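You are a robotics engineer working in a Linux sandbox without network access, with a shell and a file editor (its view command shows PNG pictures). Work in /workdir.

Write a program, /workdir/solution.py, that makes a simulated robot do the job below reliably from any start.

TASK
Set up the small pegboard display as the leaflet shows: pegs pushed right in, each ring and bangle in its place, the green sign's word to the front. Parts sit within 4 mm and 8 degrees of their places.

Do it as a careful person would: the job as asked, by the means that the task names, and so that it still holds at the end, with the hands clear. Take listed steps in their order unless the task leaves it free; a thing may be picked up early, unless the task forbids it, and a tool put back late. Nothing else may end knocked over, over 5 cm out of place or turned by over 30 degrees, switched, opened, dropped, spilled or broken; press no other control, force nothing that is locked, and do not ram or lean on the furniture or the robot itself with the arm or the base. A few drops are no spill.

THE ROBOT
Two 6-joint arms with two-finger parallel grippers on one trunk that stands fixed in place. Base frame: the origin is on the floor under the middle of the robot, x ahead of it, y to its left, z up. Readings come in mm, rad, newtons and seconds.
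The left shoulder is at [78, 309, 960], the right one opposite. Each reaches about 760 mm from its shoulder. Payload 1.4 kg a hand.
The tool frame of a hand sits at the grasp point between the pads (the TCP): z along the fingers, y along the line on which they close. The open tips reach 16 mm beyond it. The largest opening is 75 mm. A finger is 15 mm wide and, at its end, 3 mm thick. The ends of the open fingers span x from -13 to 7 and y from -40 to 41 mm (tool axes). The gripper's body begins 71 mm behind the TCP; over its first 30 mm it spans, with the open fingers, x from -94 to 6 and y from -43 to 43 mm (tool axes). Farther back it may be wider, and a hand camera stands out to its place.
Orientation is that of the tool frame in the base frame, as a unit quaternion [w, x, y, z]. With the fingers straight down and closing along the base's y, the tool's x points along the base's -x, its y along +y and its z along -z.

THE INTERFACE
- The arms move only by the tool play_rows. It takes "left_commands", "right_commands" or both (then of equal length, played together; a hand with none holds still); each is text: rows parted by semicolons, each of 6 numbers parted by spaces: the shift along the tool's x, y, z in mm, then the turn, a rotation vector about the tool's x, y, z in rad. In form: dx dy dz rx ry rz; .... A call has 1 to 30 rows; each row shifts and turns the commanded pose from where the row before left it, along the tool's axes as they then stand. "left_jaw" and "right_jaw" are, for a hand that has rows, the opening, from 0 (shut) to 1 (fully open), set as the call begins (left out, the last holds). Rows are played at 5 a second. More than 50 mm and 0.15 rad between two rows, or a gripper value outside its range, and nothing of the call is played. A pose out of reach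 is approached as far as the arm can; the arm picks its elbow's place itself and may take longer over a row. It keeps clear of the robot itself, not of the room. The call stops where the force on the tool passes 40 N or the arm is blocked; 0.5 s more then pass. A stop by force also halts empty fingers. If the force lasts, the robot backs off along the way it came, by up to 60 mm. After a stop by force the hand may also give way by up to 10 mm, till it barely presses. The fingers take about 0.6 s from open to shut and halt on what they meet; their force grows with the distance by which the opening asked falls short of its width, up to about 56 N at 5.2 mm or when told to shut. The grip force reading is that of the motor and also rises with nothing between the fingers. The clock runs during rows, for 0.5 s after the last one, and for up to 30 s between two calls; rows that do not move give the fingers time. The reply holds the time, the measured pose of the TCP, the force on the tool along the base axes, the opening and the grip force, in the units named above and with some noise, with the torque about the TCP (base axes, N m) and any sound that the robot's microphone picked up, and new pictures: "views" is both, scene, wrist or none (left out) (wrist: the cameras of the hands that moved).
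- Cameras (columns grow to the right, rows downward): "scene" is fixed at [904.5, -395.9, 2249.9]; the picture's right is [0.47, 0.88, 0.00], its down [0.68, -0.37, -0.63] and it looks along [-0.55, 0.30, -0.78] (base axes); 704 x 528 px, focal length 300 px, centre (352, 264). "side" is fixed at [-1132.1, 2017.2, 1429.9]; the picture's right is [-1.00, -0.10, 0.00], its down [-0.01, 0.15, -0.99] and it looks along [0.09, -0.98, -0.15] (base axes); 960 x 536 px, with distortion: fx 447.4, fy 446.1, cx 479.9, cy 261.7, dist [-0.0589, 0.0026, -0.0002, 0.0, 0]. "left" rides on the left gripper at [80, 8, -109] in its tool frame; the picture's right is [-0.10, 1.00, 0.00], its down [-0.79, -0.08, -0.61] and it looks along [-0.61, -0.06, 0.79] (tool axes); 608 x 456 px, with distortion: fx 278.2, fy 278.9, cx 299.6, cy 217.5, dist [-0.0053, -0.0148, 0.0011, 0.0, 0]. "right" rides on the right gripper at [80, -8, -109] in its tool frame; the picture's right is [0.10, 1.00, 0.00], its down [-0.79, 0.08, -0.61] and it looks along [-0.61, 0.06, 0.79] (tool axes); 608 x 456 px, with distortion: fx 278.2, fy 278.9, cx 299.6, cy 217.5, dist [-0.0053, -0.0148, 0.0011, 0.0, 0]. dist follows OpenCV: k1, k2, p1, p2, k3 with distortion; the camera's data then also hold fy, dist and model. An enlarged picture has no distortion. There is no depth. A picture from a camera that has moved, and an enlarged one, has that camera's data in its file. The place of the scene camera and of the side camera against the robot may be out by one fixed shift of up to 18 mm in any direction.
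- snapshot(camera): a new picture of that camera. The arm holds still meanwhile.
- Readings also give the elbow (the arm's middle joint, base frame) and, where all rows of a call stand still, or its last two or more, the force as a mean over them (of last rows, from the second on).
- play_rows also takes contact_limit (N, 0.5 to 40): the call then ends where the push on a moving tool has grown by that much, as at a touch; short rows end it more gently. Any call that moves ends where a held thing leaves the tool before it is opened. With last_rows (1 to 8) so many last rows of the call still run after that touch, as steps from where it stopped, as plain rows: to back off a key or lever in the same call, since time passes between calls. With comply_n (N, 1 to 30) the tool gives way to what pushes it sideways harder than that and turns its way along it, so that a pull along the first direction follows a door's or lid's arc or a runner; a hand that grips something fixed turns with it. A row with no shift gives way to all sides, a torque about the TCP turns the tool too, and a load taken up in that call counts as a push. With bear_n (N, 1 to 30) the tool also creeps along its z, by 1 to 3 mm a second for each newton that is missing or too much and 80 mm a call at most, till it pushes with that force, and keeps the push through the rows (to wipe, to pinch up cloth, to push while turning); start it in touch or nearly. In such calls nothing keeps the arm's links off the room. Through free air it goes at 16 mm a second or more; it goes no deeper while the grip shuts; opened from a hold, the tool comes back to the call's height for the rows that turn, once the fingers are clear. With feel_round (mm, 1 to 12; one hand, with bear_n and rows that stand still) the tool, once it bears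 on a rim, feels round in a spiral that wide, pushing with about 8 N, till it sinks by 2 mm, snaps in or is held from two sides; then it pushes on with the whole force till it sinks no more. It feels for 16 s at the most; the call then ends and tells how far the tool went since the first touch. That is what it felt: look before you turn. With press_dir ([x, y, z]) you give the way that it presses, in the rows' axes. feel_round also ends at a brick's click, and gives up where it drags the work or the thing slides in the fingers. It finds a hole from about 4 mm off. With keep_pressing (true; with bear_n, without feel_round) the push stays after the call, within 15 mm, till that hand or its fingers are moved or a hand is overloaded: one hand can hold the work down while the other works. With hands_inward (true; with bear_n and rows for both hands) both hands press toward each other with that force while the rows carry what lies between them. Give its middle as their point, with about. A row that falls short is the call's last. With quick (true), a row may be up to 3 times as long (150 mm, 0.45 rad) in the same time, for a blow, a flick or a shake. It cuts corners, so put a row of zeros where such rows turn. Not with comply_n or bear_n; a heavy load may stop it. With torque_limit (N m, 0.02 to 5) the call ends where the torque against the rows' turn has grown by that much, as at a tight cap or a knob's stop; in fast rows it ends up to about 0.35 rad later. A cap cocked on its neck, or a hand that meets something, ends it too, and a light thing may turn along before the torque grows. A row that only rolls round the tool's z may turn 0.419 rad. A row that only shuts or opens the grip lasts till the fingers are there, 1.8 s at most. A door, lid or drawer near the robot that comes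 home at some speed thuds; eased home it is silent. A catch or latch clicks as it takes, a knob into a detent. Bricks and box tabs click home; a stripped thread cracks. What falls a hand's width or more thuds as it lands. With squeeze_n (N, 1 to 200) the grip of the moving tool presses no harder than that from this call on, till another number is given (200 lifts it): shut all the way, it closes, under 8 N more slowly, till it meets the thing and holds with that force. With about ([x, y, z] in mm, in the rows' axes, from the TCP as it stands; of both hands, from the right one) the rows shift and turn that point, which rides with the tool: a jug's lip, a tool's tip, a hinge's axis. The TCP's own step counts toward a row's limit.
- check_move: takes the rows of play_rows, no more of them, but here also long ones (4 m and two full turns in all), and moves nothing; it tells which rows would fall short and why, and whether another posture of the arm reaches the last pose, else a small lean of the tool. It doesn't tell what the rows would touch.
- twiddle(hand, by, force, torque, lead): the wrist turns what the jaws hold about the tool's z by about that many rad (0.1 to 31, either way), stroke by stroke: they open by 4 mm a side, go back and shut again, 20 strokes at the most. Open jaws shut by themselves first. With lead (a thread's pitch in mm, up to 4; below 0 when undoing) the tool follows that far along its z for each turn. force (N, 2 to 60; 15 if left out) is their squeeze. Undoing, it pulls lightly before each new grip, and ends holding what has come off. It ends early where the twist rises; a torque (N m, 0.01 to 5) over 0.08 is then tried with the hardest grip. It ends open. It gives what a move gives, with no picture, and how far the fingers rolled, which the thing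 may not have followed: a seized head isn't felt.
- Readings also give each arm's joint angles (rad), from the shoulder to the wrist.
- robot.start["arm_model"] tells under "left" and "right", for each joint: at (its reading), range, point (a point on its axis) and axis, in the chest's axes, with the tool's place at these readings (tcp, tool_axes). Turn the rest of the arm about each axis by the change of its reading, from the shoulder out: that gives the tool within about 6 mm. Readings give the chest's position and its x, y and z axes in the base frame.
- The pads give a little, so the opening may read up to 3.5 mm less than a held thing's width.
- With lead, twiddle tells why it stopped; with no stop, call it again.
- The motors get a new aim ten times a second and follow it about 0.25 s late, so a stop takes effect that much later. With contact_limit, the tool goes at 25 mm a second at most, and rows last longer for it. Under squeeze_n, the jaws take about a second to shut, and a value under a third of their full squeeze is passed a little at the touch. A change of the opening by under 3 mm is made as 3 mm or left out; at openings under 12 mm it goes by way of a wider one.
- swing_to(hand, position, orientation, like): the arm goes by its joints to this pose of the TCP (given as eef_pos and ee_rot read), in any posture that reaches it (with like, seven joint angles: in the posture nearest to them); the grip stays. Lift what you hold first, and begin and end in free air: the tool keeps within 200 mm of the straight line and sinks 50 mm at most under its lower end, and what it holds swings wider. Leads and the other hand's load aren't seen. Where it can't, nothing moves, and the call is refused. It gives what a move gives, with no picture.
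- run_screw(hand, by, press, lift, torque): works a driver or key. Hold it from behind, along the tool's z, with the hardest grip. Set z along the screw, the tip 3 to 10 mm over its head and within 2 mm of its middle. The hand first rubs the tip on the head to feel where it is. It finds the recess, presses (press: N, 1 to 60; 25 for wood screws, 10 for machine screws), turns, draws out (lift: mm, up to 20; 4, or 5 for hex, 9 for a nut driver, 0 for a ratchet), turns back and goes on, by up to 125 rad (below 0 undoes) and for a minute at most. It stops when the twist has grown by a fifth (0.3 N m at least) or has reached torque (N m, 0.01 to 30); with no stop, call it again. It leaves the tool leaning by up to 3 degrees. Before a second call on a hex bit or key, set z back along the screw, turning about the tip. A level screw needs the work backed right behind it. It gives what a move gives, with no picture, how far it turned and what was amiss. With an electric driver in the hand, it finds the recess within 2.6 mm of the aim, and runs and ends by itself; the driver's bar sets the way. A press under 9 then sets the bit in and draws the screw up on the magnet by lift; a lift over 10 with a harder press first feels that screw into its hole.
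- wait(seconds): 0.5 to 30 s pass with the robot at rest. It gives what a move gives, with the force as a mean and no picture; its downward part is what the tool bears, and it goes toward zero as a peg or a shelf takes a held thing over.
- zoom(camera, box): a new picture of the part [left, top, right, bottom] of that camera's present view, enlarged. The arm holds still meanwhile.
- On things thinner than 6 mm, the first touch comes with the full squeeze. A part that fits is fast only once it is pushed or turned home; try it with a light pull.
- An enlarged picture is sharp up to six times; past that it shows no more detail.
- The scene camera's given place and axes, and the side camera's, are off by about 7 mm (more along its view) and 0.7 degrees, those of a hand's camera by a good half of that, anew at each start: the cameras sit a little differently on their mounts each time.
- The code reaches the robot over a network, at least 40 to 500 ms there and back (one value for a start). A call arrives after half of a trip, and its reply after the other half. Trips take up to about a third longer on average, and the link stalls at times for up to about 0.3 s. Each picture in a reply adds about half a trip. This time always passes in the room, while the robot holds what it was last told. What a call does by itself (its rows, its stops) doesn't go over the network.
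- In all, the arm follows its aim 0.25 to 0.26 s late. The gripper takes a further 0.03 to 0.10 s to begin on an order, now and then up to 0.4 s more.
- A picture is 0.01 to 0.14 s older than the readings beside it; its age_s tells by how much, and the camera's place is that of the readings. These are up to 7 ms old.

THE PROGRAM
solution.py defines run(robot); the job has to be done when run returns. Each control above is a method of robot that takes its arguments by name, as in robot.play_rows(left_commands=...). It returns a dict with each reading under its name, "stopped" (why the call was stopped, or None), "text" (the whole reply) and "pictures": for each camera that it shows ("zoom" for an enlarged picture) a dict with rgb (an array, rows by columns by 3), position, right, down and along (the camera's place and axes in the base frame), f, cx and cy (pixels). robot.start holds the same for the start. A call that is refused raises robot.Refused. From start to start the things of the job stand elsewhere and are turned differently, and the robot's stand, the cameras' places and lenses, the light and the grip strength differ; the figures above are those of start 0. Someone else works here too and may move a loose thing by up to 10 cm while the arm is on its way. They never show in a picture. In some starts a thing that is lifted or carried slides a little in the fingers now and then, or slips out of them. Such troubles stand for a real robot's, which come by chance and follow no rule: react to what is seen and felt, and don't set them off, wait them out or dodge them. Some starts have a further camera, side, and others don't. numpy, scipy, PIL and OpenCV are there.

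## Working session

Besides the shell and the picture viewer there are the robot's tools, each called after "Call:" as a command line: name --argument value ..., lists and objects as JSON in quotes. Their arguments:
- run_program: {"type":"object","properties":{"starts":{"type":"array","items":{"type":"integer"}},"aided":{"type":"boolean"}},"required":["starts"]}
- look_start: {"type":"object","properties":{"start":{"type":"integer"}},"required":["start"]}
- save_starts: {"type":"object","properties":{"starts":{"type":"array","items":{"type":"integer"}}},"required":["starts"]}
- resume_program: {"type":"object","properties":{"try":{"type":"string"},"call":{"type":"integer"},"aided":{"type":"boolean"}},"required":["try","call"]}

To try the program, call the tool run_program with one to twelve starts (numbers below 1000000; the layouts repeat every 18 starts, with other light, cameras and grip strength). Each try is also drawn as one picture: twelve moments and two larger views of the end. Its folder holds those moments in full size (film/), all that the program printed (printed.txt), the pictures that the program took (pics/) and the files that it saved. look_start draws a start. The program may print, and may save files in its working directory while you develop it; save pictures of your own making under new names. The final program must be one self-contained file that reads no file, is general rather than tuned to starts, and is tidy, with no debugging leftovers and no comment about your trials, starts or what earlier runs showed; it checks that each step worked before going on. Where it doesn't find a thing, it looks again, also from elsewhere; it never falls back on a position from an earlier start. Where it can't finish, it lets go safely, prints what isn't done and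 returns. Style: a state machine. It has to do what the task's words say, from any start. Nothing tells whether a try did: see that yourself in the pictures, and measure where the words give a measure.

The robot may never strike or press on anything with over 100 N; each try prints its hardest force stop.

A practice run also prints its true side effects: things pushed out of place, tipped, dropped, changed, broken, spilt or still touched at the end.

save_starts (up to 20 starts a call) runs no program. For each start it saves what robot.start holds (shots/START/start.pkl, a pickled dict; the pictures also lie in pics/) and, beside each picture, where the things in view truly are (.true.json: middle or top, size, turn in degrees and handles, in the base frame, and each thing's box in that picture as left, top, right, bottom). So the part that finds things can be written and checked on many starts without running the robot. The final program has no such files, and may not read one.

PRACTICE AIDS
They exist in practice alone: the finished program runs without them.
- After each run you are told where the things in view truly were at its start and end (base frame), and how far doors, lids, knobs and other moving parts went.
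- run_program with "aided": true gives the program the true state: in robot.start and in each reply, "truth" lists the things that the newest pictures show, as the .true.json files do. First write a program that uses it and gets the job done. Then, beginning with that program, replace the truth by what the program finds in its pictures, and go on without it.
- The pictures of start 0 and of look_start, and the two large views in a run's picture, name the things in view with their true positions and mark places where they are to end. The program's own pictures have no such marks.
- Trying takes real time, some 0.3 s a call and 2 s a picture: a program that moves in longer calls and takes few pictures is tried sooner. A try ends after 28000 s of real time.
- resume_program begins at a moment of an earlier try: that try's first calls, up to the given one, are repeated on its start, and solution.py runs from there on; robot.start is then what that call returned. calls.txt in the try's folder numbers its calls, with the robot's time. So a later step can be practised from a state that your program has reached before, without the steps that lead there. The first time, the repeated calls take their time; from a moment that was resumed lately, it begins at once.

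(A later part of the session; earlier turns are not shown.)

```bash
cd /workdir && cat dev/job.py
```

```text
from act import *
from collections import Counter
from contextlib import suppress
from enum import Enum, auto
from itertools import product
#BEGIN


# ---------------------------------------------------------------- the job

SURVEY = {
    "right": [[-0.34, -0.23, 2.52, 0.54, 0.75, 1.67], [0.59, 0.58, 1.29, 0.74, 1.14, 1.46],
              [1.01, 0.34, 1.33, 1.12, 1.49, 0.37], [0.29, 0.54, 1.17, 1.2, 1.81, -0.19],
              [0.88, 0.69, 0.84, 1.11, 1.96, -1.36], [0.56, 0.32, 1.38, 1.26, 2.06, -1.69],
              [1.35, -0.16, 2.02, 1.26, 2.31, -1.6], [1.34, -0.8, 2.34, 0.92, 2.13, -1.59],
              [1.1, 0.21, 2.22, 0.79, 2.3, -1.15], [1.24, 0.33, 2.3, -0.3, 2.42, -1.72],
              [0.72, 0.09, 2.54, -0.3, 2.03, -1.58], [0.4, -0.3, 2.2, 0.6, 1.57, 0.0]],
    "left": [[0.39, -0.24, 2.05, 0.85, 2.32, -1.57], [0.22, 0.09, 1.68, 1.29, 2.26, -1.71],
             [-0.62, 0.72, 0.9, 0.99, 1.86, -1.77], [-0.85, 0.55, 1.0, 1.27, 1.69, 0.12],
             [-0.16, 0.28, 1.16, 1.33, 1.53, 0.3], [-1.4, 0.34, 1.31, 1.33, 1.03, 1.41],
             [-0.87, 0.57, 1.12, 0.8, 1.27, 1.72], [-1.3, 0.21, 1.67, 1.27, 0.93, 1.53],
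             [-1.12, 0.48, 2.11, -0.05, 0.72, 1.59], [-1.4, 0.1, 2.35, -0.2, 1.0, 1.3],
             [-1.32, -0.5, 2.25, 1.13, 0.77, 1.6], [-0.7, -0.5, 2.0, 0.9, 1.57, 0.0]]}
# Until the bench has been seen, the arms keep out of where low things, the board and the leaflet may stand.
UNSEEN = [Box(shift(665, 0, 750), (535, 1000, 50)), Box(shift(515, 325, 845), (315, 175, 145)),
          Box(shift(885, 0, 840), (315, 1000, 140))]
PATIENCE = 8
# The cost of putting a ring on a mounted cone from which on that is rather done on the bench.
AWKWARD = 4.0
# For things that are lowered into place: the heights (mm) at which they are centred, and the push (N) that seats them.
DESCENTS = {"shelf": ((6, 1.5, -1), 0), "ring": ((19, 9, 1.5), 2), "cone": ((7, 2.5, -0.5), 1), "bangle": ((3, 0), 0)}
# The pegs droop, which brings what stands on them forward; so it is nudged toward the board (mm) before it is let go.
NUDGES = {"shelf": 3.5, "cone": 2.0}
# By how many millimetres and degrees a thing may be off at the first go.
LIMITS = {"peg": (2.0, 6.5), "ring": (2.8, 5.5), "cone": (3.2, 4.5), "bangle": (2.6, 6.5)}


def parked(arm):
    return np.array([0.6 * arm.sign, -0.6, 1.9, 1.2, np.pi / 2, 0])


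class Goal:
    """Where a thing is to go: its final pose on another thing, or a pose at which it rests on the bench."""

    def __init__(self, thing, host, local):
        self.thing, self.host, self.local, self.final = thing, host, local, host is not None
        self.placed, self.done, self.early, self.allowance = False, False, False, np.zeros(3)
        self.picks = self.rests = self.misses = self.pushes = 0

    @property
    def place(self):
        return self.local if self.host is None else self.host.pose @ self.local

    def station(self, board):
        return destination(self.thing, self.place, board) if self.final else lying(self.thing, self.place)

    def aim(self, tool):
        """The shift off its place with which the thing is let go, in the axes of what it goes on.

        A bangle tends toward the side of the camera."""
        if not self.final:
            return np.zeros(3)
        R = self.host.pose[:3, :3]
        if self.thing.family == "bangle":
            return R @ (self.allowance * [1, 1, 0] + [0.7, -1.6 * R[:, 1] @ tool[:3, 0], 0])
        return R @ [1.0 * (self.thing.kind == "shelf"), 0, 0]

    def misfit(self):
        """Distance (mm) and angle (degrees) of the thing from its place."""
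        off = inv(self.place) @ self.thing.pose
        if isinstance(self.thing.shape, Turned):
            angle = np.degrees(np.arccos(min(abs(off[2, 2]) if self.thing.shape.bore else off[2, 2], 1)))
        else:
            angle = min(np.degrees(np.linalg.norm(log((off @ like)[:3, :3]))) for like in self.thing.likes())
        return np.linalg.norm(off[:3, 3]), angle

    def wants_push(self, at_end):
        """Whether a peg stands proud, or a cone is due to be pushed back up the slope of the shelf."""
        if self.thing.kind == "peg":
            return self.pushes < 2 and (self.thing.local - self.local)[0, 3] < -1.6
        return self.thing.kind == "cone" and at_end and not self.pushes

    def sits(self, leniency):
        """Whether the thing is in its place; with a leniency of 1 the limits are nearly those of the task."""
        limits = np.array(LIMITS.get(self.thing.family, (2.8, 6.5)))
        return bool(np.all(self.misfit() < limits + min(leniency, 1) * ((3.8, 7.8) - limits)))


def leaflet(bench):
    """The steps of the leaflet in their order."""
    board = bench.board
    return ([Goal(board, bench.foot, SEAT)]
            + [Goal(peg, board, peg_place(hole)) for peg, hole in zip(bench.all("peg"), PEG_HOLES)]
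            + [Goal(bench.shelf, board, SHELF_PLACE)]
            + [Goal(cone, bench.shelf, recess) for cone, recess in zip(bench.all("cone"), RECESSES)]
            + [Goal(ring, cone, RING_PLACE) for ring, cone in zip(bench.all("ring"), bench.all("cone"))]
            + [Goal(bangle, board, bangle_place(bangle.kind)) for bangle in bench.all("bangle")]
            + [Goal(bench.sign, board, SIGN_PLACE)])


class State(Enum):
    SURVEY = auto()
    PREPARE = auto()
    SLIDE = auto()
    CHOOSE = auto()
    PICK = auto()
    CARRY = auto()
    HAND_OVER = auto()
    PLACE = auto()
    PRESS = auto()
    CHECK = auto()
    RECOVER = auto()
    SEARCH = auto()
    INSPECT = auto()
    TIDY = auto()
    FINISH = auto()


class Job:
    """The state machine. Each state is the method of its name and returns the next state."""

    def __init__(self, robot):
        self.arms = left, right = [Arm(robot, "left"), Arm(robot, "right")]
        left.other, right.other = right, left
        self.bench, self.steps, self.untidy = None, [], []
        self.step = self.goal = self.like = self.meeting = self.viewer = self.trouble = self.missing = None
        self.corners, self.course, self.aside, self.slides = None, [], None, 0
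        self.prepared = self.inspected = False
        self.exits, self.troubles, self.visits = {left: [], right: []}, Counter(), Counter()

    def run(self, state=State.SURVEY):
        while state is not None:
            state = self.enter(state)

    def enter(self, state):
        self.visits[self.step] += 1
        if self.visits[self.step] > 15 * PATIENCE:
            state = State.FINISH
        try:
            return getattr(self, state.name.lower())()
        except Trouble as trouble:
            print("%s: %s" % (state.name.lower(), trouble))
            self.trouble = trouble
            return None if state is State.FINISH else State.RECOVER

    # ------------------------------------------------------------ helpers of the states

    def withdraw(self, arm):
        """Backs out of a tight place by the way that was noted on coming in."""
        exits, self.exits[arm] = self.exits[arm], []
        for T, then in zip(exits, exits[1:] + exits[-1:]):
            move(arm, T)
            for _ in range(3 * (len(arm.load) > 0 and np.linalg.norm((then - T)[:2, 3]) > 10)):
                if arm.settle(T, (0, 0, 10), 1.5, 10.0, tries=5) < 3 or arm.pose[2, 3] > T[2, 3]:
                    break

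    def park(self, arm):
        self.withdraw(arm)
        if np.abs(arm.q - parked(arm)).max() > 0.15:
            arm.go(parked(arm), self.bench.solids())

    def travel(self, arm, goal):
        """Takes an arm, with what it holds, by a free way to a pose or posture."""
        held = next((t for t in self.bench.things if t.holder is arm), None)
        self.withdraw(arm)
        if not any(t.holder is arm.other for t in self.bench.things):
            self.park(arm.other)
        if held is self.bench.board or (held and len(self.bench.riders(held)) > 1):
            arm.go(goal, self.bench.solids(), 20.0, upright=held.local[:3, 2])
        else:
            arm.go(goal, self.bench.solids(), 35.0)

    def stand_by(self, arm):
        """Takes the board that an arm holds out of the way."""
        q = upright_postures(arm, self.bench.board.held_by(), [340 * arm.sign])
        if len(q):
            self.travel(arm, q[np.argmax(np.minimum(100 * arm.room(q), arm.clearance(q, self.bench.solids())))])

    def planned_board(self):
        """The pose that the board has or will have in the foot."""
        if self.bench.board.carrier is self.bench.foot:
            return self.bench.board.pose
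        return (standing(self.corners[-1]) if self.corners else self.bench.foot.pose) @ SEAT

    def step_of(self, thing):
        return next(step for step in self.steps if step.thing is thing)

    def transfer(self, ease=0.0):
        """The planner for the thing in turn; if that is only being moved aside, it plans ahead for its real turn."""
        if self.aside is None:
            return Transfer(self.bench, self.arms, self.step.thing, self.step.station(self.planned_board()), ease=ease)
        return self.ahead(self.step.thing, ease)

    def ahead(self, thing, ease):
        """The planner for a thing at the time when all that goes before it in the leaflet is mounted."""
        bench, B = self.bench, self.planned_board()
        F = B @ inv(SEAT)
        feet = [F] if bench.board.carrier is bench.foot else [F, drifted(F)]
        T = dict(display(bench, F))[thing]
        return Transfer(bench, self.arms, thing, destination(thing, T, B), later(bench, feet, thing), ease)

    def early_ring(self, step):
        """The step of a cone's ring if that has yet to go on, and no hand could well do so on the shelf."""
        ring = next((s for s in self.steps if s.thing.kind == "ring" and s.host is step.thing and not s.done), None)
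        if ring is not None and not ring.early:
            cost = self.ahead(ring.thing, 1.0 * step.done).least_cost()
            ring.early = np.isinf(cost) if step.done else cost > AWKWARD
        return ring if ring is not None and ring.early else None

    def approach(self, arm, thing, grip, station, like):
        """Brings the open hand round a thing, looking at it on the way; tells whether it had stayed in its place."""
        self.withdraw(arm)
        arm.escape(self.bench.solids())
        arm.grip(grip.opening, rows=2)
        seen = thing is self.missing
        for hover in (1, 0):
            before, stops = thing.pose, station().backed(station().poses[like] @ grip.pose)
            if hover:
                self.travel(arm, stops[hover])
                viewer = self.watcher(arm, thing, before, -0.2) if thing is self.bench.board else arm
            else:
                move(arm, stops[hover])
            self.exits[arm] = list(stops[1:])
            view = picture(viewer, around(thing, 40 if hover else 15))
            shows = (track if hover else sight)(self.bench, thing, [view])
            seen = seen or shows
            if shows is False or not (hover or seen):
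                raise Lost(thing)
            if np.linalg.norm(thing.pose[:3, 3] - before[:3, 3]) > 7:
                return False
        tool = station().poses[like] @ grip.pose
        self.exits[arm] = list(station().backed(tool))
        back = unit(self.exits[arm][0][:3, 3] - tool[:3, 3])
        thing.missed.append(tool)
        if thing.kind == "foot":
            close_in(arm, moved(tool, 8 * back), back)
            move(arm, tool, 4.0, learn=0)
        else:
            close_in(arm, tool, back)
        return True

    def point_at(self, thing, station, grips):
        """Brings an empty hand before a mounted thing that is to be pushed; returns the arm and the grip for that."""
        costs = np.array([rate(arm, grips, station, self.bench.solids(thing), 0.7) for arm in self.arms])
        if np.isinf(costs.min()):
            raise Trouble("no hand gets at the %s" % thing.kind)
        side, way, like = np.unravel_index(costs.argmin(), costs.shape)
        arm, hovers = self.arms[side], list(station.backed(station.poses[like] @ grips[way].pose))
        self.withdraw(arm)
        arm.grip(grips[way].opening, rows=4)
        self.travel(arm, hovers[1])
        self.exits[arm] = hovers
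        return arm, grips[way]

    def inspect_hand(self, thing):
        """Measures how a thing sits in the hand. The board is too near the hand's camera for that."""
        view = picture(thing.holder, around(thing, 10))
        if not holds(thing.holder, thing.grip):
            raise Lost(thing)
        if thing is not self.bench.board:
            track(self.bench, thing, [view])
        bear(self.bench, thing)

    def view_from(self, point, direction, distance, screens):
        """Brings an empty hand's camera to see a point from about a direction, or else another; returns that arm."""
        free = [arm for arm in self.arms if not any(t.holder is arm for t in self.bench.things)]
        free.sort(key=lambda arm: np.linalg.norm(arm.base[:3, 3] - point - distance * unit(direction)))
        for hiding, angle, arm in product((screens, []), (0, -1, 1, -2, 2), free):
            q = vantage(arm, point, rot(angle * UP) @ direction, distance, self.bench.solids(), hiding)
            if q is not None:
                self.travel(arm, q)
                return arm
        raise Trouble("no camera gets the view that is needed")

    def watcher(self, arm, thing, T, slant=0.4):
        """Brings the other hand's camera to face the board or the sign at T, which an arm's own sees only edge-on."""
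        other, tall = arm.other, thing is self.bench.board
        front = T[:3, 0] * np.sign(T[:3, 0] @ (other.base - T)[:3, 3])
        direction = front + slant * other.sign * np.cross(front, UP) + (0.5 if tall else 0.1) * UP
        q = vantage(other, apply(T, (0, 0, -60 if tall else -30)), direction, 290.0, self.bench.solids(), [])
        if q is None:
            raise Trouble("the other hand cannot see the %s" % thing.kind)
        self.withdraw(other)
        other.go(q, self.bench.solids())
        return other

    def observe(self, viewer, goal, again=False):
        """Measures a thing near its place and what it goes on, both in one picture; tells whether it shows."""
        thing, host, bench = goal.thing, goal.host, self.bench
        points = np.vstack([around(thing, 8), apply(goal.place, CORNERS * (thing.shape.half + 8))])
        if host is bench.board:
            span = [9, 135, 90] if thing is bench.sign else [9, 55, 55]
            points = np.vstack([points, apply(host.pose, CORNERS * span + goal.local[:3, 3] * [0, 1, 1])])
        if host in bench.riders(bench.shelf):
            points = np.vstack([points, around(bench.shelf, 4)])
        view = picture(viewer, points)
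        if thing.holder and not holds(thing.holder, thing.grip):
            raise Lost(thing)
        for bearer in (bench.board, bench.shelf):
            if host in bench.riders(bearer)[1:]:
                track(bench, bearer, [view])
        # From above, and past the ring in the hand, a cone shows only that it is there, not how it stands.
< truncated lines 304-496 >
...g, []
        attach(bench, thing, thing.pose @ like, taker, grip)
        unload(giver)
        taker.rest()
        giver.grip(opening)
        self.exits[giver] = [giver.pose @ shift(z=-55)]
        self.park(giver)
        return State.CARRY

    def place(self):
        bench, goal, thing = self.bench, self.goal, self.goal.thing
        arm = thing.holder

        def station():
            return goal.station(self.planned_board())

        def stops():
            return [moved(station().poses[self.like] @ inv(thing.local), d) for d in station().way]

        self.travel(arm, stops()[1])
        viewer = self.watcher(arm, thing, goal.place) if goal.final and thing.kind in ("board", "sign") else arm
        planned = thing.local
        self.observe(viewer, goal)
        if differ(planned, thing.local, 10, 10):
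            raise Trouble("the %s has shifted in the hand" % thing.kind)
        self.exits[arm], first, misses = stops()[1:], goal.place, []
        move(arm, stops()[0])
        for _ in range(3):
            self.observe(viewer, goal, True)
            if differ(first, goal.place, 9, 180):
                raise Trouble("the place of the %s has moved" % thing.kind)
            if np.linalg.norm(thing.pose[:3, 3] - (stops()[0] @ thing.local)[:3, 3]) < 4.0:
                break
            misses.append(arm.settle(stops()[0], thing.local[:3, 3], 1.5, 30.0))
            if len(misses) > 1 and min(misses) > 6 and not goal.final:
                raise Trouble("something is in the way of the %s" % thing.kind)
        self.exits[arm] = stops()
        place = moved(station().poses[self.like], goal.aim(arm.pose))
        if goal.final and thing is bench.board:
            seat_board(arm, thing, place)
            self.sink_board(arm, viewer, goal)
        elif goal.final and thing is bench.sign:
            seat_sign(arm, thing, place)
            self.centre_sign(arm, viewer, goal)
        elif goal.final and thing.kind == "peg":
            seat_peg(bench, arm, thing, lambda: station().poses[self.like])
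        else:
            lower(arm, thing, place, *DESCENTS[thing.family] if goal.final else ())
        if goal.final and thing.kind in NUDGES:
            move(arm, moved(place @ inv(thing.local), NUDGES[thing.kind] * bench.board.pose[:3, 0] - UP), 3.0, learn=0)
        unload(arm)
        arm.rest()
        if thing.family in ("cone", "ring", "bangle") and not goal.final:
            thing.put(shift(*apply(thing.pose, thing.shape.z[0] * UP)[:2], TABLE - thing.shape.z[0]))
        else:
            thing.put(goal.place if goal.final and thing.kind != "peg" else thing.pose, goal.host)
        goal.placed, self.inspected, self.viewer = True, False, viewer
        self.exits[arm] = list(station().backed(arm.pose))
        arm.grip(thing.grip.opening)
        if goal.final and thing.kind == "peg":
            return State.PRESS
        self.withdraw(arm)
        if goal.final:
            return State.CHECK
        self.viewer = None
        self.step.rests += self.aside is None
        if self.observe(arm, goal) is False:
            raise Lost(thing)
        return State.CHOOSE

    def press(self):
        """Pushes a peg right in, with the hand that has just had it if there is one."""
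        bench, step, arm = self.bench, self.step, self.viewer
        if arm is None or not self.exits[arm]:
            arm = self.point_at(step.thing, step.station(bench.board.pose), PRESSING)[0]
            self.observe(arm, step)
        press_peg(bench, arm, step.thing, step.place, min(1.5 * step.misses, 4))
        step.thing.put(step.place, step.host)
        self.withdraw(arm)
        self.viewer, self.inspected = arm, False
        return State.CHECK

    def sink_board(self, arm, viewer, goal):
        """Sees to it that the board is so deep in the slot that it can be let go."""
        board, foot = goal.thing, goal.host
        for last in (False, False, True):
            if (board.pose - goal.place)[2, 3] < 20:
                # A board that is in the slot has drawn the foot along.
                foot.put(standing(spot_of(board.pose @ inv(SEAT))))
            self.observe(viewer, goal)
            height = (board.pose - goal.place)[2, 3]
            if last or not 4 < height < 24:
                break
            rock_down(arm, board, goal.place)
        if differ(board.pose, goal.place, 13, 4):
            raise Trouble("the board has not gone into the slot")

    def centre_sign(self, arm, viewer, goal):
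        """Slides the sign along the board's edge to the middle and presses it down."""
        sign = goal.thing
        for _ in range(3):
            self.observe(viewer, goal)
            off = (inv(goal.place) @ sign.pose)[:3, 3]
            if off[2] > 7:
                raise Trouble("the sign does not straddle the board")
            if abs(off[1]) < 1.0:
                break
            weights = goal.place[:3, :3].T * [[0.3], [1], [0.3]]
            arm.settle(moved(goal.place @ inv(sign.local), UP), sign.local[:3, 3], 0.7, 40.0, weights, 6)
        arm.forces = {"press": (sign.local[:3, 3], -3 * UP)}
        arm.rest()

    def check(self):
        """Measures whether a thing that has been let go sits in its place.

        Cones and rings show that only from the front, and a lean toward the camera only in a second look from aside."""
        step, thing, viewer, self.viewer = self.step, self.step.thing, self.viewer, None
        side, stacked = (-1) ** self.troubles[step], thing.kind in ("cone", "ring")
        if viewer is None or stacked or not self.observe(viewer, step):
            if not self.observe(self.facing(step, 0.5 * side), step):
                raise Lost(thing)
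        if stacked and not step.sits(step.misses / 4):
            self.observe(self.facing(step, -1.2 * side), step)
        step.done = step.sits(step.misses / 4) or step.misses >= 6
        for seated in [s for s in self.steps if s.thing.kind == "cone" and s.done and s.sits(1)]:
            # The recess tells better than the picture how a cone stands in it.
            seated.thing.put(seated.place @ shift(NUDGES["cone"] / 2), seated.host)
        return State.CHOOSE if step.done else self.redo(step)

    def facing(self, step, slant):
        """Brings a camera in front of the place of a step; returns its arm."""
        point = apply(step.place, -36 * UP * (step.thing.kind == "peg"))
        direction = self.planned_board()[:3, :3] @ (-1, slant, 0.6 + 0.25 * (self.troubles[step] // 2))
        return self.view_from(point, direction, 220.0, self.bench.screens(step.thing, step.host))

    def redo(self, step):
        print("the %s is off by %.1f mm and %.0f degrees" % (step.thing.kind, *step.misfit()))
        self.step, step.done, step.misses = step, False, step.misses + 1
        step.placed = step.thing.kind == "peg" and step.misfit()[0] < 13
        off = (inv(step.host.pose) @ step.thing.pose - step.local)[:3, 3]
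        step.allowance = np.clip(step.allowance - 0.6 * off, -3, 3)
        return State.PRESS if step.placed else State.CHOOSE

    def inspect(self):
        """Measures all mounted parts with both cameras at once; those that seem amiss are checked again."""
        bench, board, seen = self.bench, self.bench.board, {}
        self.step = None
        for arm in self.arms:
            self.park(arm)
        for arm in self.arms:
            direction = board.pose[:3, :3] @ (-1, 0.55 * arm.sign, 0.4)
            q = vantage(arm, apply(board.pose, (-30, 0, 15)), direction, 290.0, bench.solids(), TRUNK + [PLATFORM])
            if q is not None:
                arm.go(q, bench.solids())
                if not track(bench, board, [picture(arm, around(board, 10))]):
                    raise Lost(board)
                seen[arm] = board.pose
        for step in [s for s in self.steps[1:] if s.done and seen]:
            for thing in [step.host] * (step.thing.kind == "ring") + [step.thing]:
                if step.thing.kind != "cone":
                    views = [picture(arm, around(thing, 14)).corrected(board.pose @ inv(B)) for arm, B in seen.items()]
                    shows = track(bench, thing, views)
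            if shows is False or not step.sits(0.6):
                step.done, step.misses = False, max(step.misses, 3)
        self.inspected = True
        return State.CHOOSE

    def tidy(self):
        """Pushes the next thing that stands too far forward toward the board; a cone takes the shelf along."""
        bench = self.bench
        step = self.step = self.untidy.pop(0)
        step.pushes += 1
        if step.thing.kind == "peg":
            step.misses = max(step.misses, 1)
            return State.PRESS
        arm, grip = self.point_at(step.thing, Station(step.place, [11 * step.place[:3, 0]], BACK), SHOVING)
        if not self.observe(arm, self.step_of(bench.shelf)):
            raise Lost(bench.shelf)
        move(arm, self.exits[arm][0])
        self.inspected = False
        gap = 1 + (SHELF_PLACE - bench.shelf.local)[0, 3]
        shove(arm, step.place @ grip.pose, (10 + gap) * step.place[:3, 0])
        bench.shelf.local = moved(bench.shelf.local, [gap, 0, 0])
        step.thing.put(step.place @ shift(1.5), step.host)
        self.withdraw(arm)
        return State.CHOOSE

    def recover(self):
        """Backs out, and goes on from where things now are."""
        self.troubles[self.step] += 1
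        if self.troubles[self.step] > PATIENCE:
            return State.FINISH
        if self.bench is None:
            return State.SURVEY
        for thing in [t for t in self.bench.things if t.holder]:
            arm, thing.failures = thing.holder, thing.failures + 1
            if self.goal is not None and self.goal.thing is thing and not self.goal.final:
                thing.visited += [self.goal.place[:3, 3]] * 2
            # What an arm has learnt of its joints while it was held up does not hold in free air.
            arm.bias = arm.free_bias
            arm.forces.pop("press", None)
            arm.rest(2)
            if not holds(arm, thing.grip):
                self.let_go(thing)
                step, self.trouble = self.step_of(thing), Lost(thing)
                if step.misfit()[0] < 20:
                    thing.put(step.place, step.host)
                    step.placed = True
        for arm in self.arms:
            self.withdraw(arm)
        self.viewer = None
        if self.bench.board.holder and differ(self.bench.foot.pose, standing(self.course[-1]), 12, 4):
            self.prepared, self.corners = False, None
        if isinstance(self.trouble, Lost) and not self.trouble.thing.holder:
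            self.missing = self.trouble.thing
            return State.SEARCH
        return self.resume()

    def resume(self):
        return State.CARRY if self.step and self.step.thing.holder else State.CHOOSE

    def search(self):
        """Looks for a missing thing: at its place if it was mounted, round about, and then all over the bench."""
        bench, self.untidy, self.inspected = self.bench, [], False
        thing = bench.board if self.missing is bench.board.carrier else self.missing
        if thing.carrier is not None and self.still_mounted(thing):
            return self.resume()
        here = np.r_[thing.pose[:2, 3], TABLE + KINDS[thing.kind][2][0][1]]
        rise, distance = (0.4, 330.0) if thing is bench.board else (1.0, 260.0)
        near = tuple(here[[0, 0, 1, 1]] + np.array([-1, 1, -1, 1]) * (130 + thing.shape.half.max()))
        close = [(here, direction) for direction in ((-0.3, 0, rise), (-0.6, -0.7, rise), (-0.6, 0.7, rise))]
        wide = [(np.array([x, y, TABLE]), (-0.3, -y / 600, 1)) for y in (-330, -110, 110, 330) for x in (300, 600)]
        views = []
        for area, lookouts in ((near, close), (BENCH, wide)):
            for point, direction in lookouts:
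                with suppress(Trouble):
                    views.append(picture(self.view_from(point, direction, distance, bench.screens(thing))))
            if views and relocate(bench, thing, views, area):
                break
        else:
            raise Lost(thing)
        for step in self.steps:
            if step.thing is thing and thing.carrier is None:
                step.placed = step.done = False
        if thing is bench.foot and bench.board.carrier is not thing:
            self.prepared, self.corners = False, None
        riders = bench.riders(thing)[1:] if thing.carrier is None else []
        self.missing = next((t for t in riders if not track(bench, t, views)), None)
        if self.missing is None:
            self.missing = thing
            return self.resume()
        return State.SEARCH

    def still_mounted(self, thing):
        """Looks from the front whether a thing is at its place after all."""
        bench = self.bench
        bearers = [t for t in (bench.board, bench.shelf, *bench.all("cone")) if thing in bench.riders(t)[1:]]
        for side in (0.1, -0.6, 0.6):
            with suppress(Trouble):
                direction = self.planned_board()[:3, :3] @ (-1, side, 0.5)
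                arm = self.view_from(thing.pose[:3, 3], direction, 290.0, bench.screens(thing, *bearers))
                shows = [track(bench, t, [picture(arm, around(t, 25))]) for t in bearers + [thing]]
                if shows[-1]:
                    return True
        return False

    def finish(self):
        """Sets down whatever is still held, takes the hands away and tells what is left undone."""
        for thing in [t for t in (self.bench.things if self.bench else []) if t.holder]:
            self.let_go(thing)
        for arm in self.arms if self.bench else []:
            with suppress(Trouble):
                self.park(arm)
        for step in self.steps:
            if not (step.done and step.sits(1)):
                print("not done: the %s is not in its place" % step.thing.kind)

    def let_go(self, thing):
        """Opens the hand that has had a thing; unless it is empty, that is done at a free place on the bench."""
        arm = thing.holder
        if arm.gap > 3:
            with suppress(Trouble):
                self.put_down(thing)
        thing.put(thing.pose)
        unload(arm)
        arm.grip(thing.grip.opening)

    def put_down(self, thing):
        bench, arm = self.bench, thing.holder
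        places = [bench.racked] if thing is bench.board else free_spots(thing, bench.solids(), bench.foot.pose)
        rests = Station([T @ thing.likes() for T in places], [42 * UP])
        costs = rate(arm, [thing.held_by().shut()], rests, bench.solids(), 1.2)[0]
        if np.isfinite(costs.min(initial=np.inf)):
            self.travel(arm, moved(rests.poses[costs.argmin()] @ inv(thing.local), 42 * UP))
            lower(arm, thing, rests.poses[costs.argmin()])
            self.exits[arm] = list(rests.backed(arm.pose))


def run(robot):
    Job(robot).run()
```

```bash
cd /workdir && sed -n 300,500p dev/job.py
```

```text
            if host in bench.riders(bearer)[1:]:
                track(bench, bearer, [view])
        # From above, and past the ring in the hand, a cone shows only that it is there, not how it stands.
        topped = thing.kind == "ring" and thing.holder and host is not None
        if host is not None and not (topped and again):
            local = host.local
            if track(bench, host, [view]) is False:
                raise Lost(host)
            host.local = local if topped and host.carrier else host.local
        shows = track(bench, thing, [view])
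        if thing.holder and shows is False and (goal.final or thing.failures < 2):
            raise Lost(thing)
        return shows

    # ------------------------------------------------------------ the states

    def survey(self):
        left, right = self.arms
        rounds, views = self.troubles[None], []
        if not rounds:
            left.follow([left.q - [0, 0.3, 0, 0, 0, 0]])
        left.go(parked(left), UNSEEN)
        for arm in (right, left):
            for q in SURVEY[arm.name]:
                # Each further round looks from somewhat other places.
                others = q + np.random.default_rng(rounds).normal(0, 0.12 * (rounds > 0), (40, 6))
                good = (arm.clearance(others, UNSEEN) > 15) & (arm.room(others) > 0.1) & (arm.apart(others) > 50)
                arm.go(others[good.argmax()] if good.any() else q, UNSEEN)
                views.append(picture(arm))
            arm.go(parked(arm), UNSEEN)
        calibrate(views)
        balance(views)
        things = [Thing(kind, T) for kind, T in inventory(views)]
        missing = Counter({kind: COUNTS.get(kind, 1) for kind in KINDS}) - Counter(t.kind for t in things)
        if missing:
            raise Trouble("not seen: " + ", ".join(missing))
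        self.bench = Bench(things, views)
        self.steps = leaflet(self.bench)
        for arm in self.arms:
            arm.postures = easy_postures(arm)
        return State.PREPARE

    def prepare(self):
        """Gets the foot to where the arms reach all of the display, and fetches what the display would shut in."""
        bench, here = self.bench, spot_of(self.bench.foot.pose)
        self.step, self.aside = self.steps[0], None
        for lead in self.arms[::side_of(bench.foot.pose) if self.slides else 1]:
            if self.corners is None:
                self.corners = foot_plan(bench, lead, 0.6 + 0.2 * self.slides)
        if self.corners is None:
            raise Trouble("there is no place for the foot at which the arms reach all of the display")
        near_enough = np.array([5, 7, 2]) * (1 + self.slides / 10)
        while self.corners and np.all(np.abs(spot_gap(here, self.corners[0])) < near_enough):
            self.corners.pop(0)
        # Where the mat has no room to clear all of the way at once, it is cleared leg by leg.
        self.course, cramped = [here], any(step.picks > 3 for step in self.steps[1:])
        for corner in self.corners[:1] if cramped else self.corners:
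            self.course += list(sweep(self.course[-1], corner)[1:])
        gaps = rim_gaps([self.course[2:] or self.course])
        blocking = [s for s in self.steps[1:]
                    if len(self.course) > 2 and gaps(s.thing.solids())[0] < (4 if s.picks else 8)]
        F, keep_out = self.planned_board() @ inv(SEAT), [Box(S, FOOT.half + 10) for S in standing(self.course[::-2])]
        for step in sorted(self.steps[1:], key=lambda s: (s not in blocking, -s.thing.shape.half.max())):
            if step in blocking or (step.picks < 2 and taking(bench, self.arms, F, step.thing) > SHUT_IN):
                if Transfer(bench, self.arms, step.thing, None, ease=0.5).can_take():
                    self.step, self.aside = step, keep_out
                    return State.PICK
        self.prepared = not self.corners
        return State.CHOOSE if self.prepared else State.SLIDE

    def slide(self):
        bench, foot = self.bench, self.bench.foot
        self.slides += 1
        arm, grip, n = stroke(bench, self.arms, self.course)
        corners, self.corners = self.corners, None
        if arm is None or self.slides > 3 * PATIENCE:
            raise Trouble("no hand can slide the foot")
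        if self.approach(arm, foot, grip, lambda: Station(foot.pose, [0 * UP]), 0):
            arm.grip(0)
            if holds(arm, grip):
                drag(arm, foot, grip, self.course[:n])
            unload(arm)
            arm.grip(grip.opening)
            self.exits[arm] = [moved(arm.pose, d) for d in ABOVE]
            self.withdraw(arm)
            if not track(bench, foot, [picture(arm)]):
                raise Lost(foot)
            # The plan holds as long as the foot gets on along its course.
            offs = [np.abs(spot_gap(spot_of(foot.pose), spot) / (15, 15, 8)) for spot in self.course[:n]]
            k = int(np.argmin(np.linalg.norm(offs, axis=1)))
            if k and offs[k].max() < 1:
                passed = [any(np.allclose(spot_gap(c, spot), 0) for spot in self.course[:k + 2]) for c in corners[:-1]]
                self.corners = corners[sum(passed):]
        return State.PREPARE

    def choose(self):
        if not self.prepared:
            return State.PREPARE
        self.step, self.aside = next((s for s in self.steps if not s.done), None), None
        if self.step is not None and self.step.placed:
            return State.CHECK
        # Once the bangles hang, the parts under them are out of reach.
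        if not self.untidy and (self.step is None or self.step.thing is self.bench.all("bangle")[0]):
            if not self.inspected:
                return State.INSPECT
            self.untidy = [step for step in self.steps if step.done and step.wants_push(self.step is None)]
        if self.untidy:
            return State.TIDY
        if self.step is None:
            return State.FINISH
        thing = self.step.thing
        riders = [t for t in self.bench.riders(thing)[1:] if t.kind != "ring"]
        if riders and thing is self.bench.board:
            return State.FINISH
        if thing.kind == "ring" and not thing.holder and self.early_ring(self.step_of(self.step.host)):
            riders = [self.step.host]
        if riders:
            self.step, self.aside = self.step_of(riders[-1]), []
        return State.CARRY if self.step.thing.holder else State.PICK

    def pick(self):
        detours = self.step.rests if self.aside is None else self.step.picks
        bench, thing = self.bench, self.step.thing
        plan = self.transfer(min(self.troubles[self.step] / 2 + detours / 3, 1))
        self.step.picks += 1
        thing.visited.append(thing.pose[:3, 3])
        best = plan.pick() if self.aside is None else (np.inf, None, None, None)
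        if np.isfinite(best[0]) and self.early_ring(self.step):
            self.step = self.early_ring(self.step)
            return State.CHECK if self.step.placed else State.PICK
        if np.isinf(best[0]) or thing.missed:
            best = min(best, plan.by_rest(self.aside).pick(), key=lambda choice: choice[0])
        arm, grip, like = best[1:]
        if arm is None:
            raise Lost(thing, "no hand can take the %s")
        if not self.approach(arm, thing, grip, lambda: source(bench, thing)[0], like):
            return State.PICK
        station = source(bench, thing)[0]
        arm.grip(0, grip.squeeze)
        if not holds(arm, grip):
            arm.grip(grip.opening)
            raise Lost(thing)
        attach(bench, thing, station.poses[like], arm, grip)
        thing.missed.pop()
        self.step.placed = self.step.done = False
        self.exits[arm] = [moved(arm.pose, d) for d in station.way]
        self.withdraw(arm)
        return State.CARRY

    def carry(self):
        """Measures how the thing sits in the hand and decides how it gets on from there."""
        thing, plan = self.step.thing, self.transfer(min(0.7 + self.troubles[self.step] / 4, 1.2))
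        arm = thing.holder
        self.inspect_hand(thing)
        due = self.aside is None and self.prepared and not self.early_ring(self.step)
        # After two failures with this grip, the thing is set down and taken anew if that can be done.
        state = due and (thing.failures < 2 or thing is self.bench.board) and self.way_on(plan)
        if not state and thing is self.bench.board:
            self.prepared, self.corners, self.troubles[self.step] = False, None, self.troubles[self.step] + 1
            self.stand_by(arm)
            return State.PREPARE if self.troubles[self.step] < PATIENCE else State.FINISH
        state = state or self.way_on(plan.by_rest(self.aside)) or (due and self.way_on(self.transfer(1.2)))
        if not state:
            raise Trouble("the %s cannot be set down" % thing.kind)
        return state

    def way_on(self, plan):
        """The state that takes the held thing on to the goal of a transfer, if there is one."""
        thing, grip = plan.thing, plan.thing.held_by()
        costs = plan.placing(thing.holder, [grip])[0]
        if np.isfinite(costs.min()):
            like = int(costs.argmin())
            rest = Goal(thing, None, plan.goal.poses[like] @ grip.pose @ thing.local)
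            self.goal, self.like = (self.step, like) if plan.final else (rest, 0)
            return State.PLACE
        cost, *self.meeting = plan.handing(thing.holder, grip)
        return State.HAND_OVER if np.isfinite(cost) else None

    def hand_over(self):
        bench, thing, (posture, grip, like) = self.bench, self.step.thing, self.meeting
        giver, taker = thing.holder, thing.holder.other
        self.travel(giver, posture)
        self.inspect_hand(thing)
        tool = thing.pose @ like @ grip.pose
        taker.grip(grip.opening, rows=2)
        self.travel(taker, tool @ shift(z=-55))
        self.exits[taker] = [tool @ shift(z=-55)]
        if thing is not bench.board and not track(bench, thing, [picture(taker, around(thing, 10))]):
            raise Lost(thing)
        tool = thing.pose @ like @ grip.pose
        close_in(taker, tool, -tool[:3, 2], 1.0)
        taker.grip(0)
        if not holds(taker, grip):
            taker.grip(grip.opening)
            raise Trouble("the other hand misses the %s" % thing.kind)
        opening, self.exits[taker] = thing.grip.opening, []
        attach(bench, thing, thing.pose @ like, taker, grip)
        unload(giver)
        taker.rest()
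        giver.grip(opening)
        self.exits[giver] = [giver.pose @ shift(z=-55)]
```

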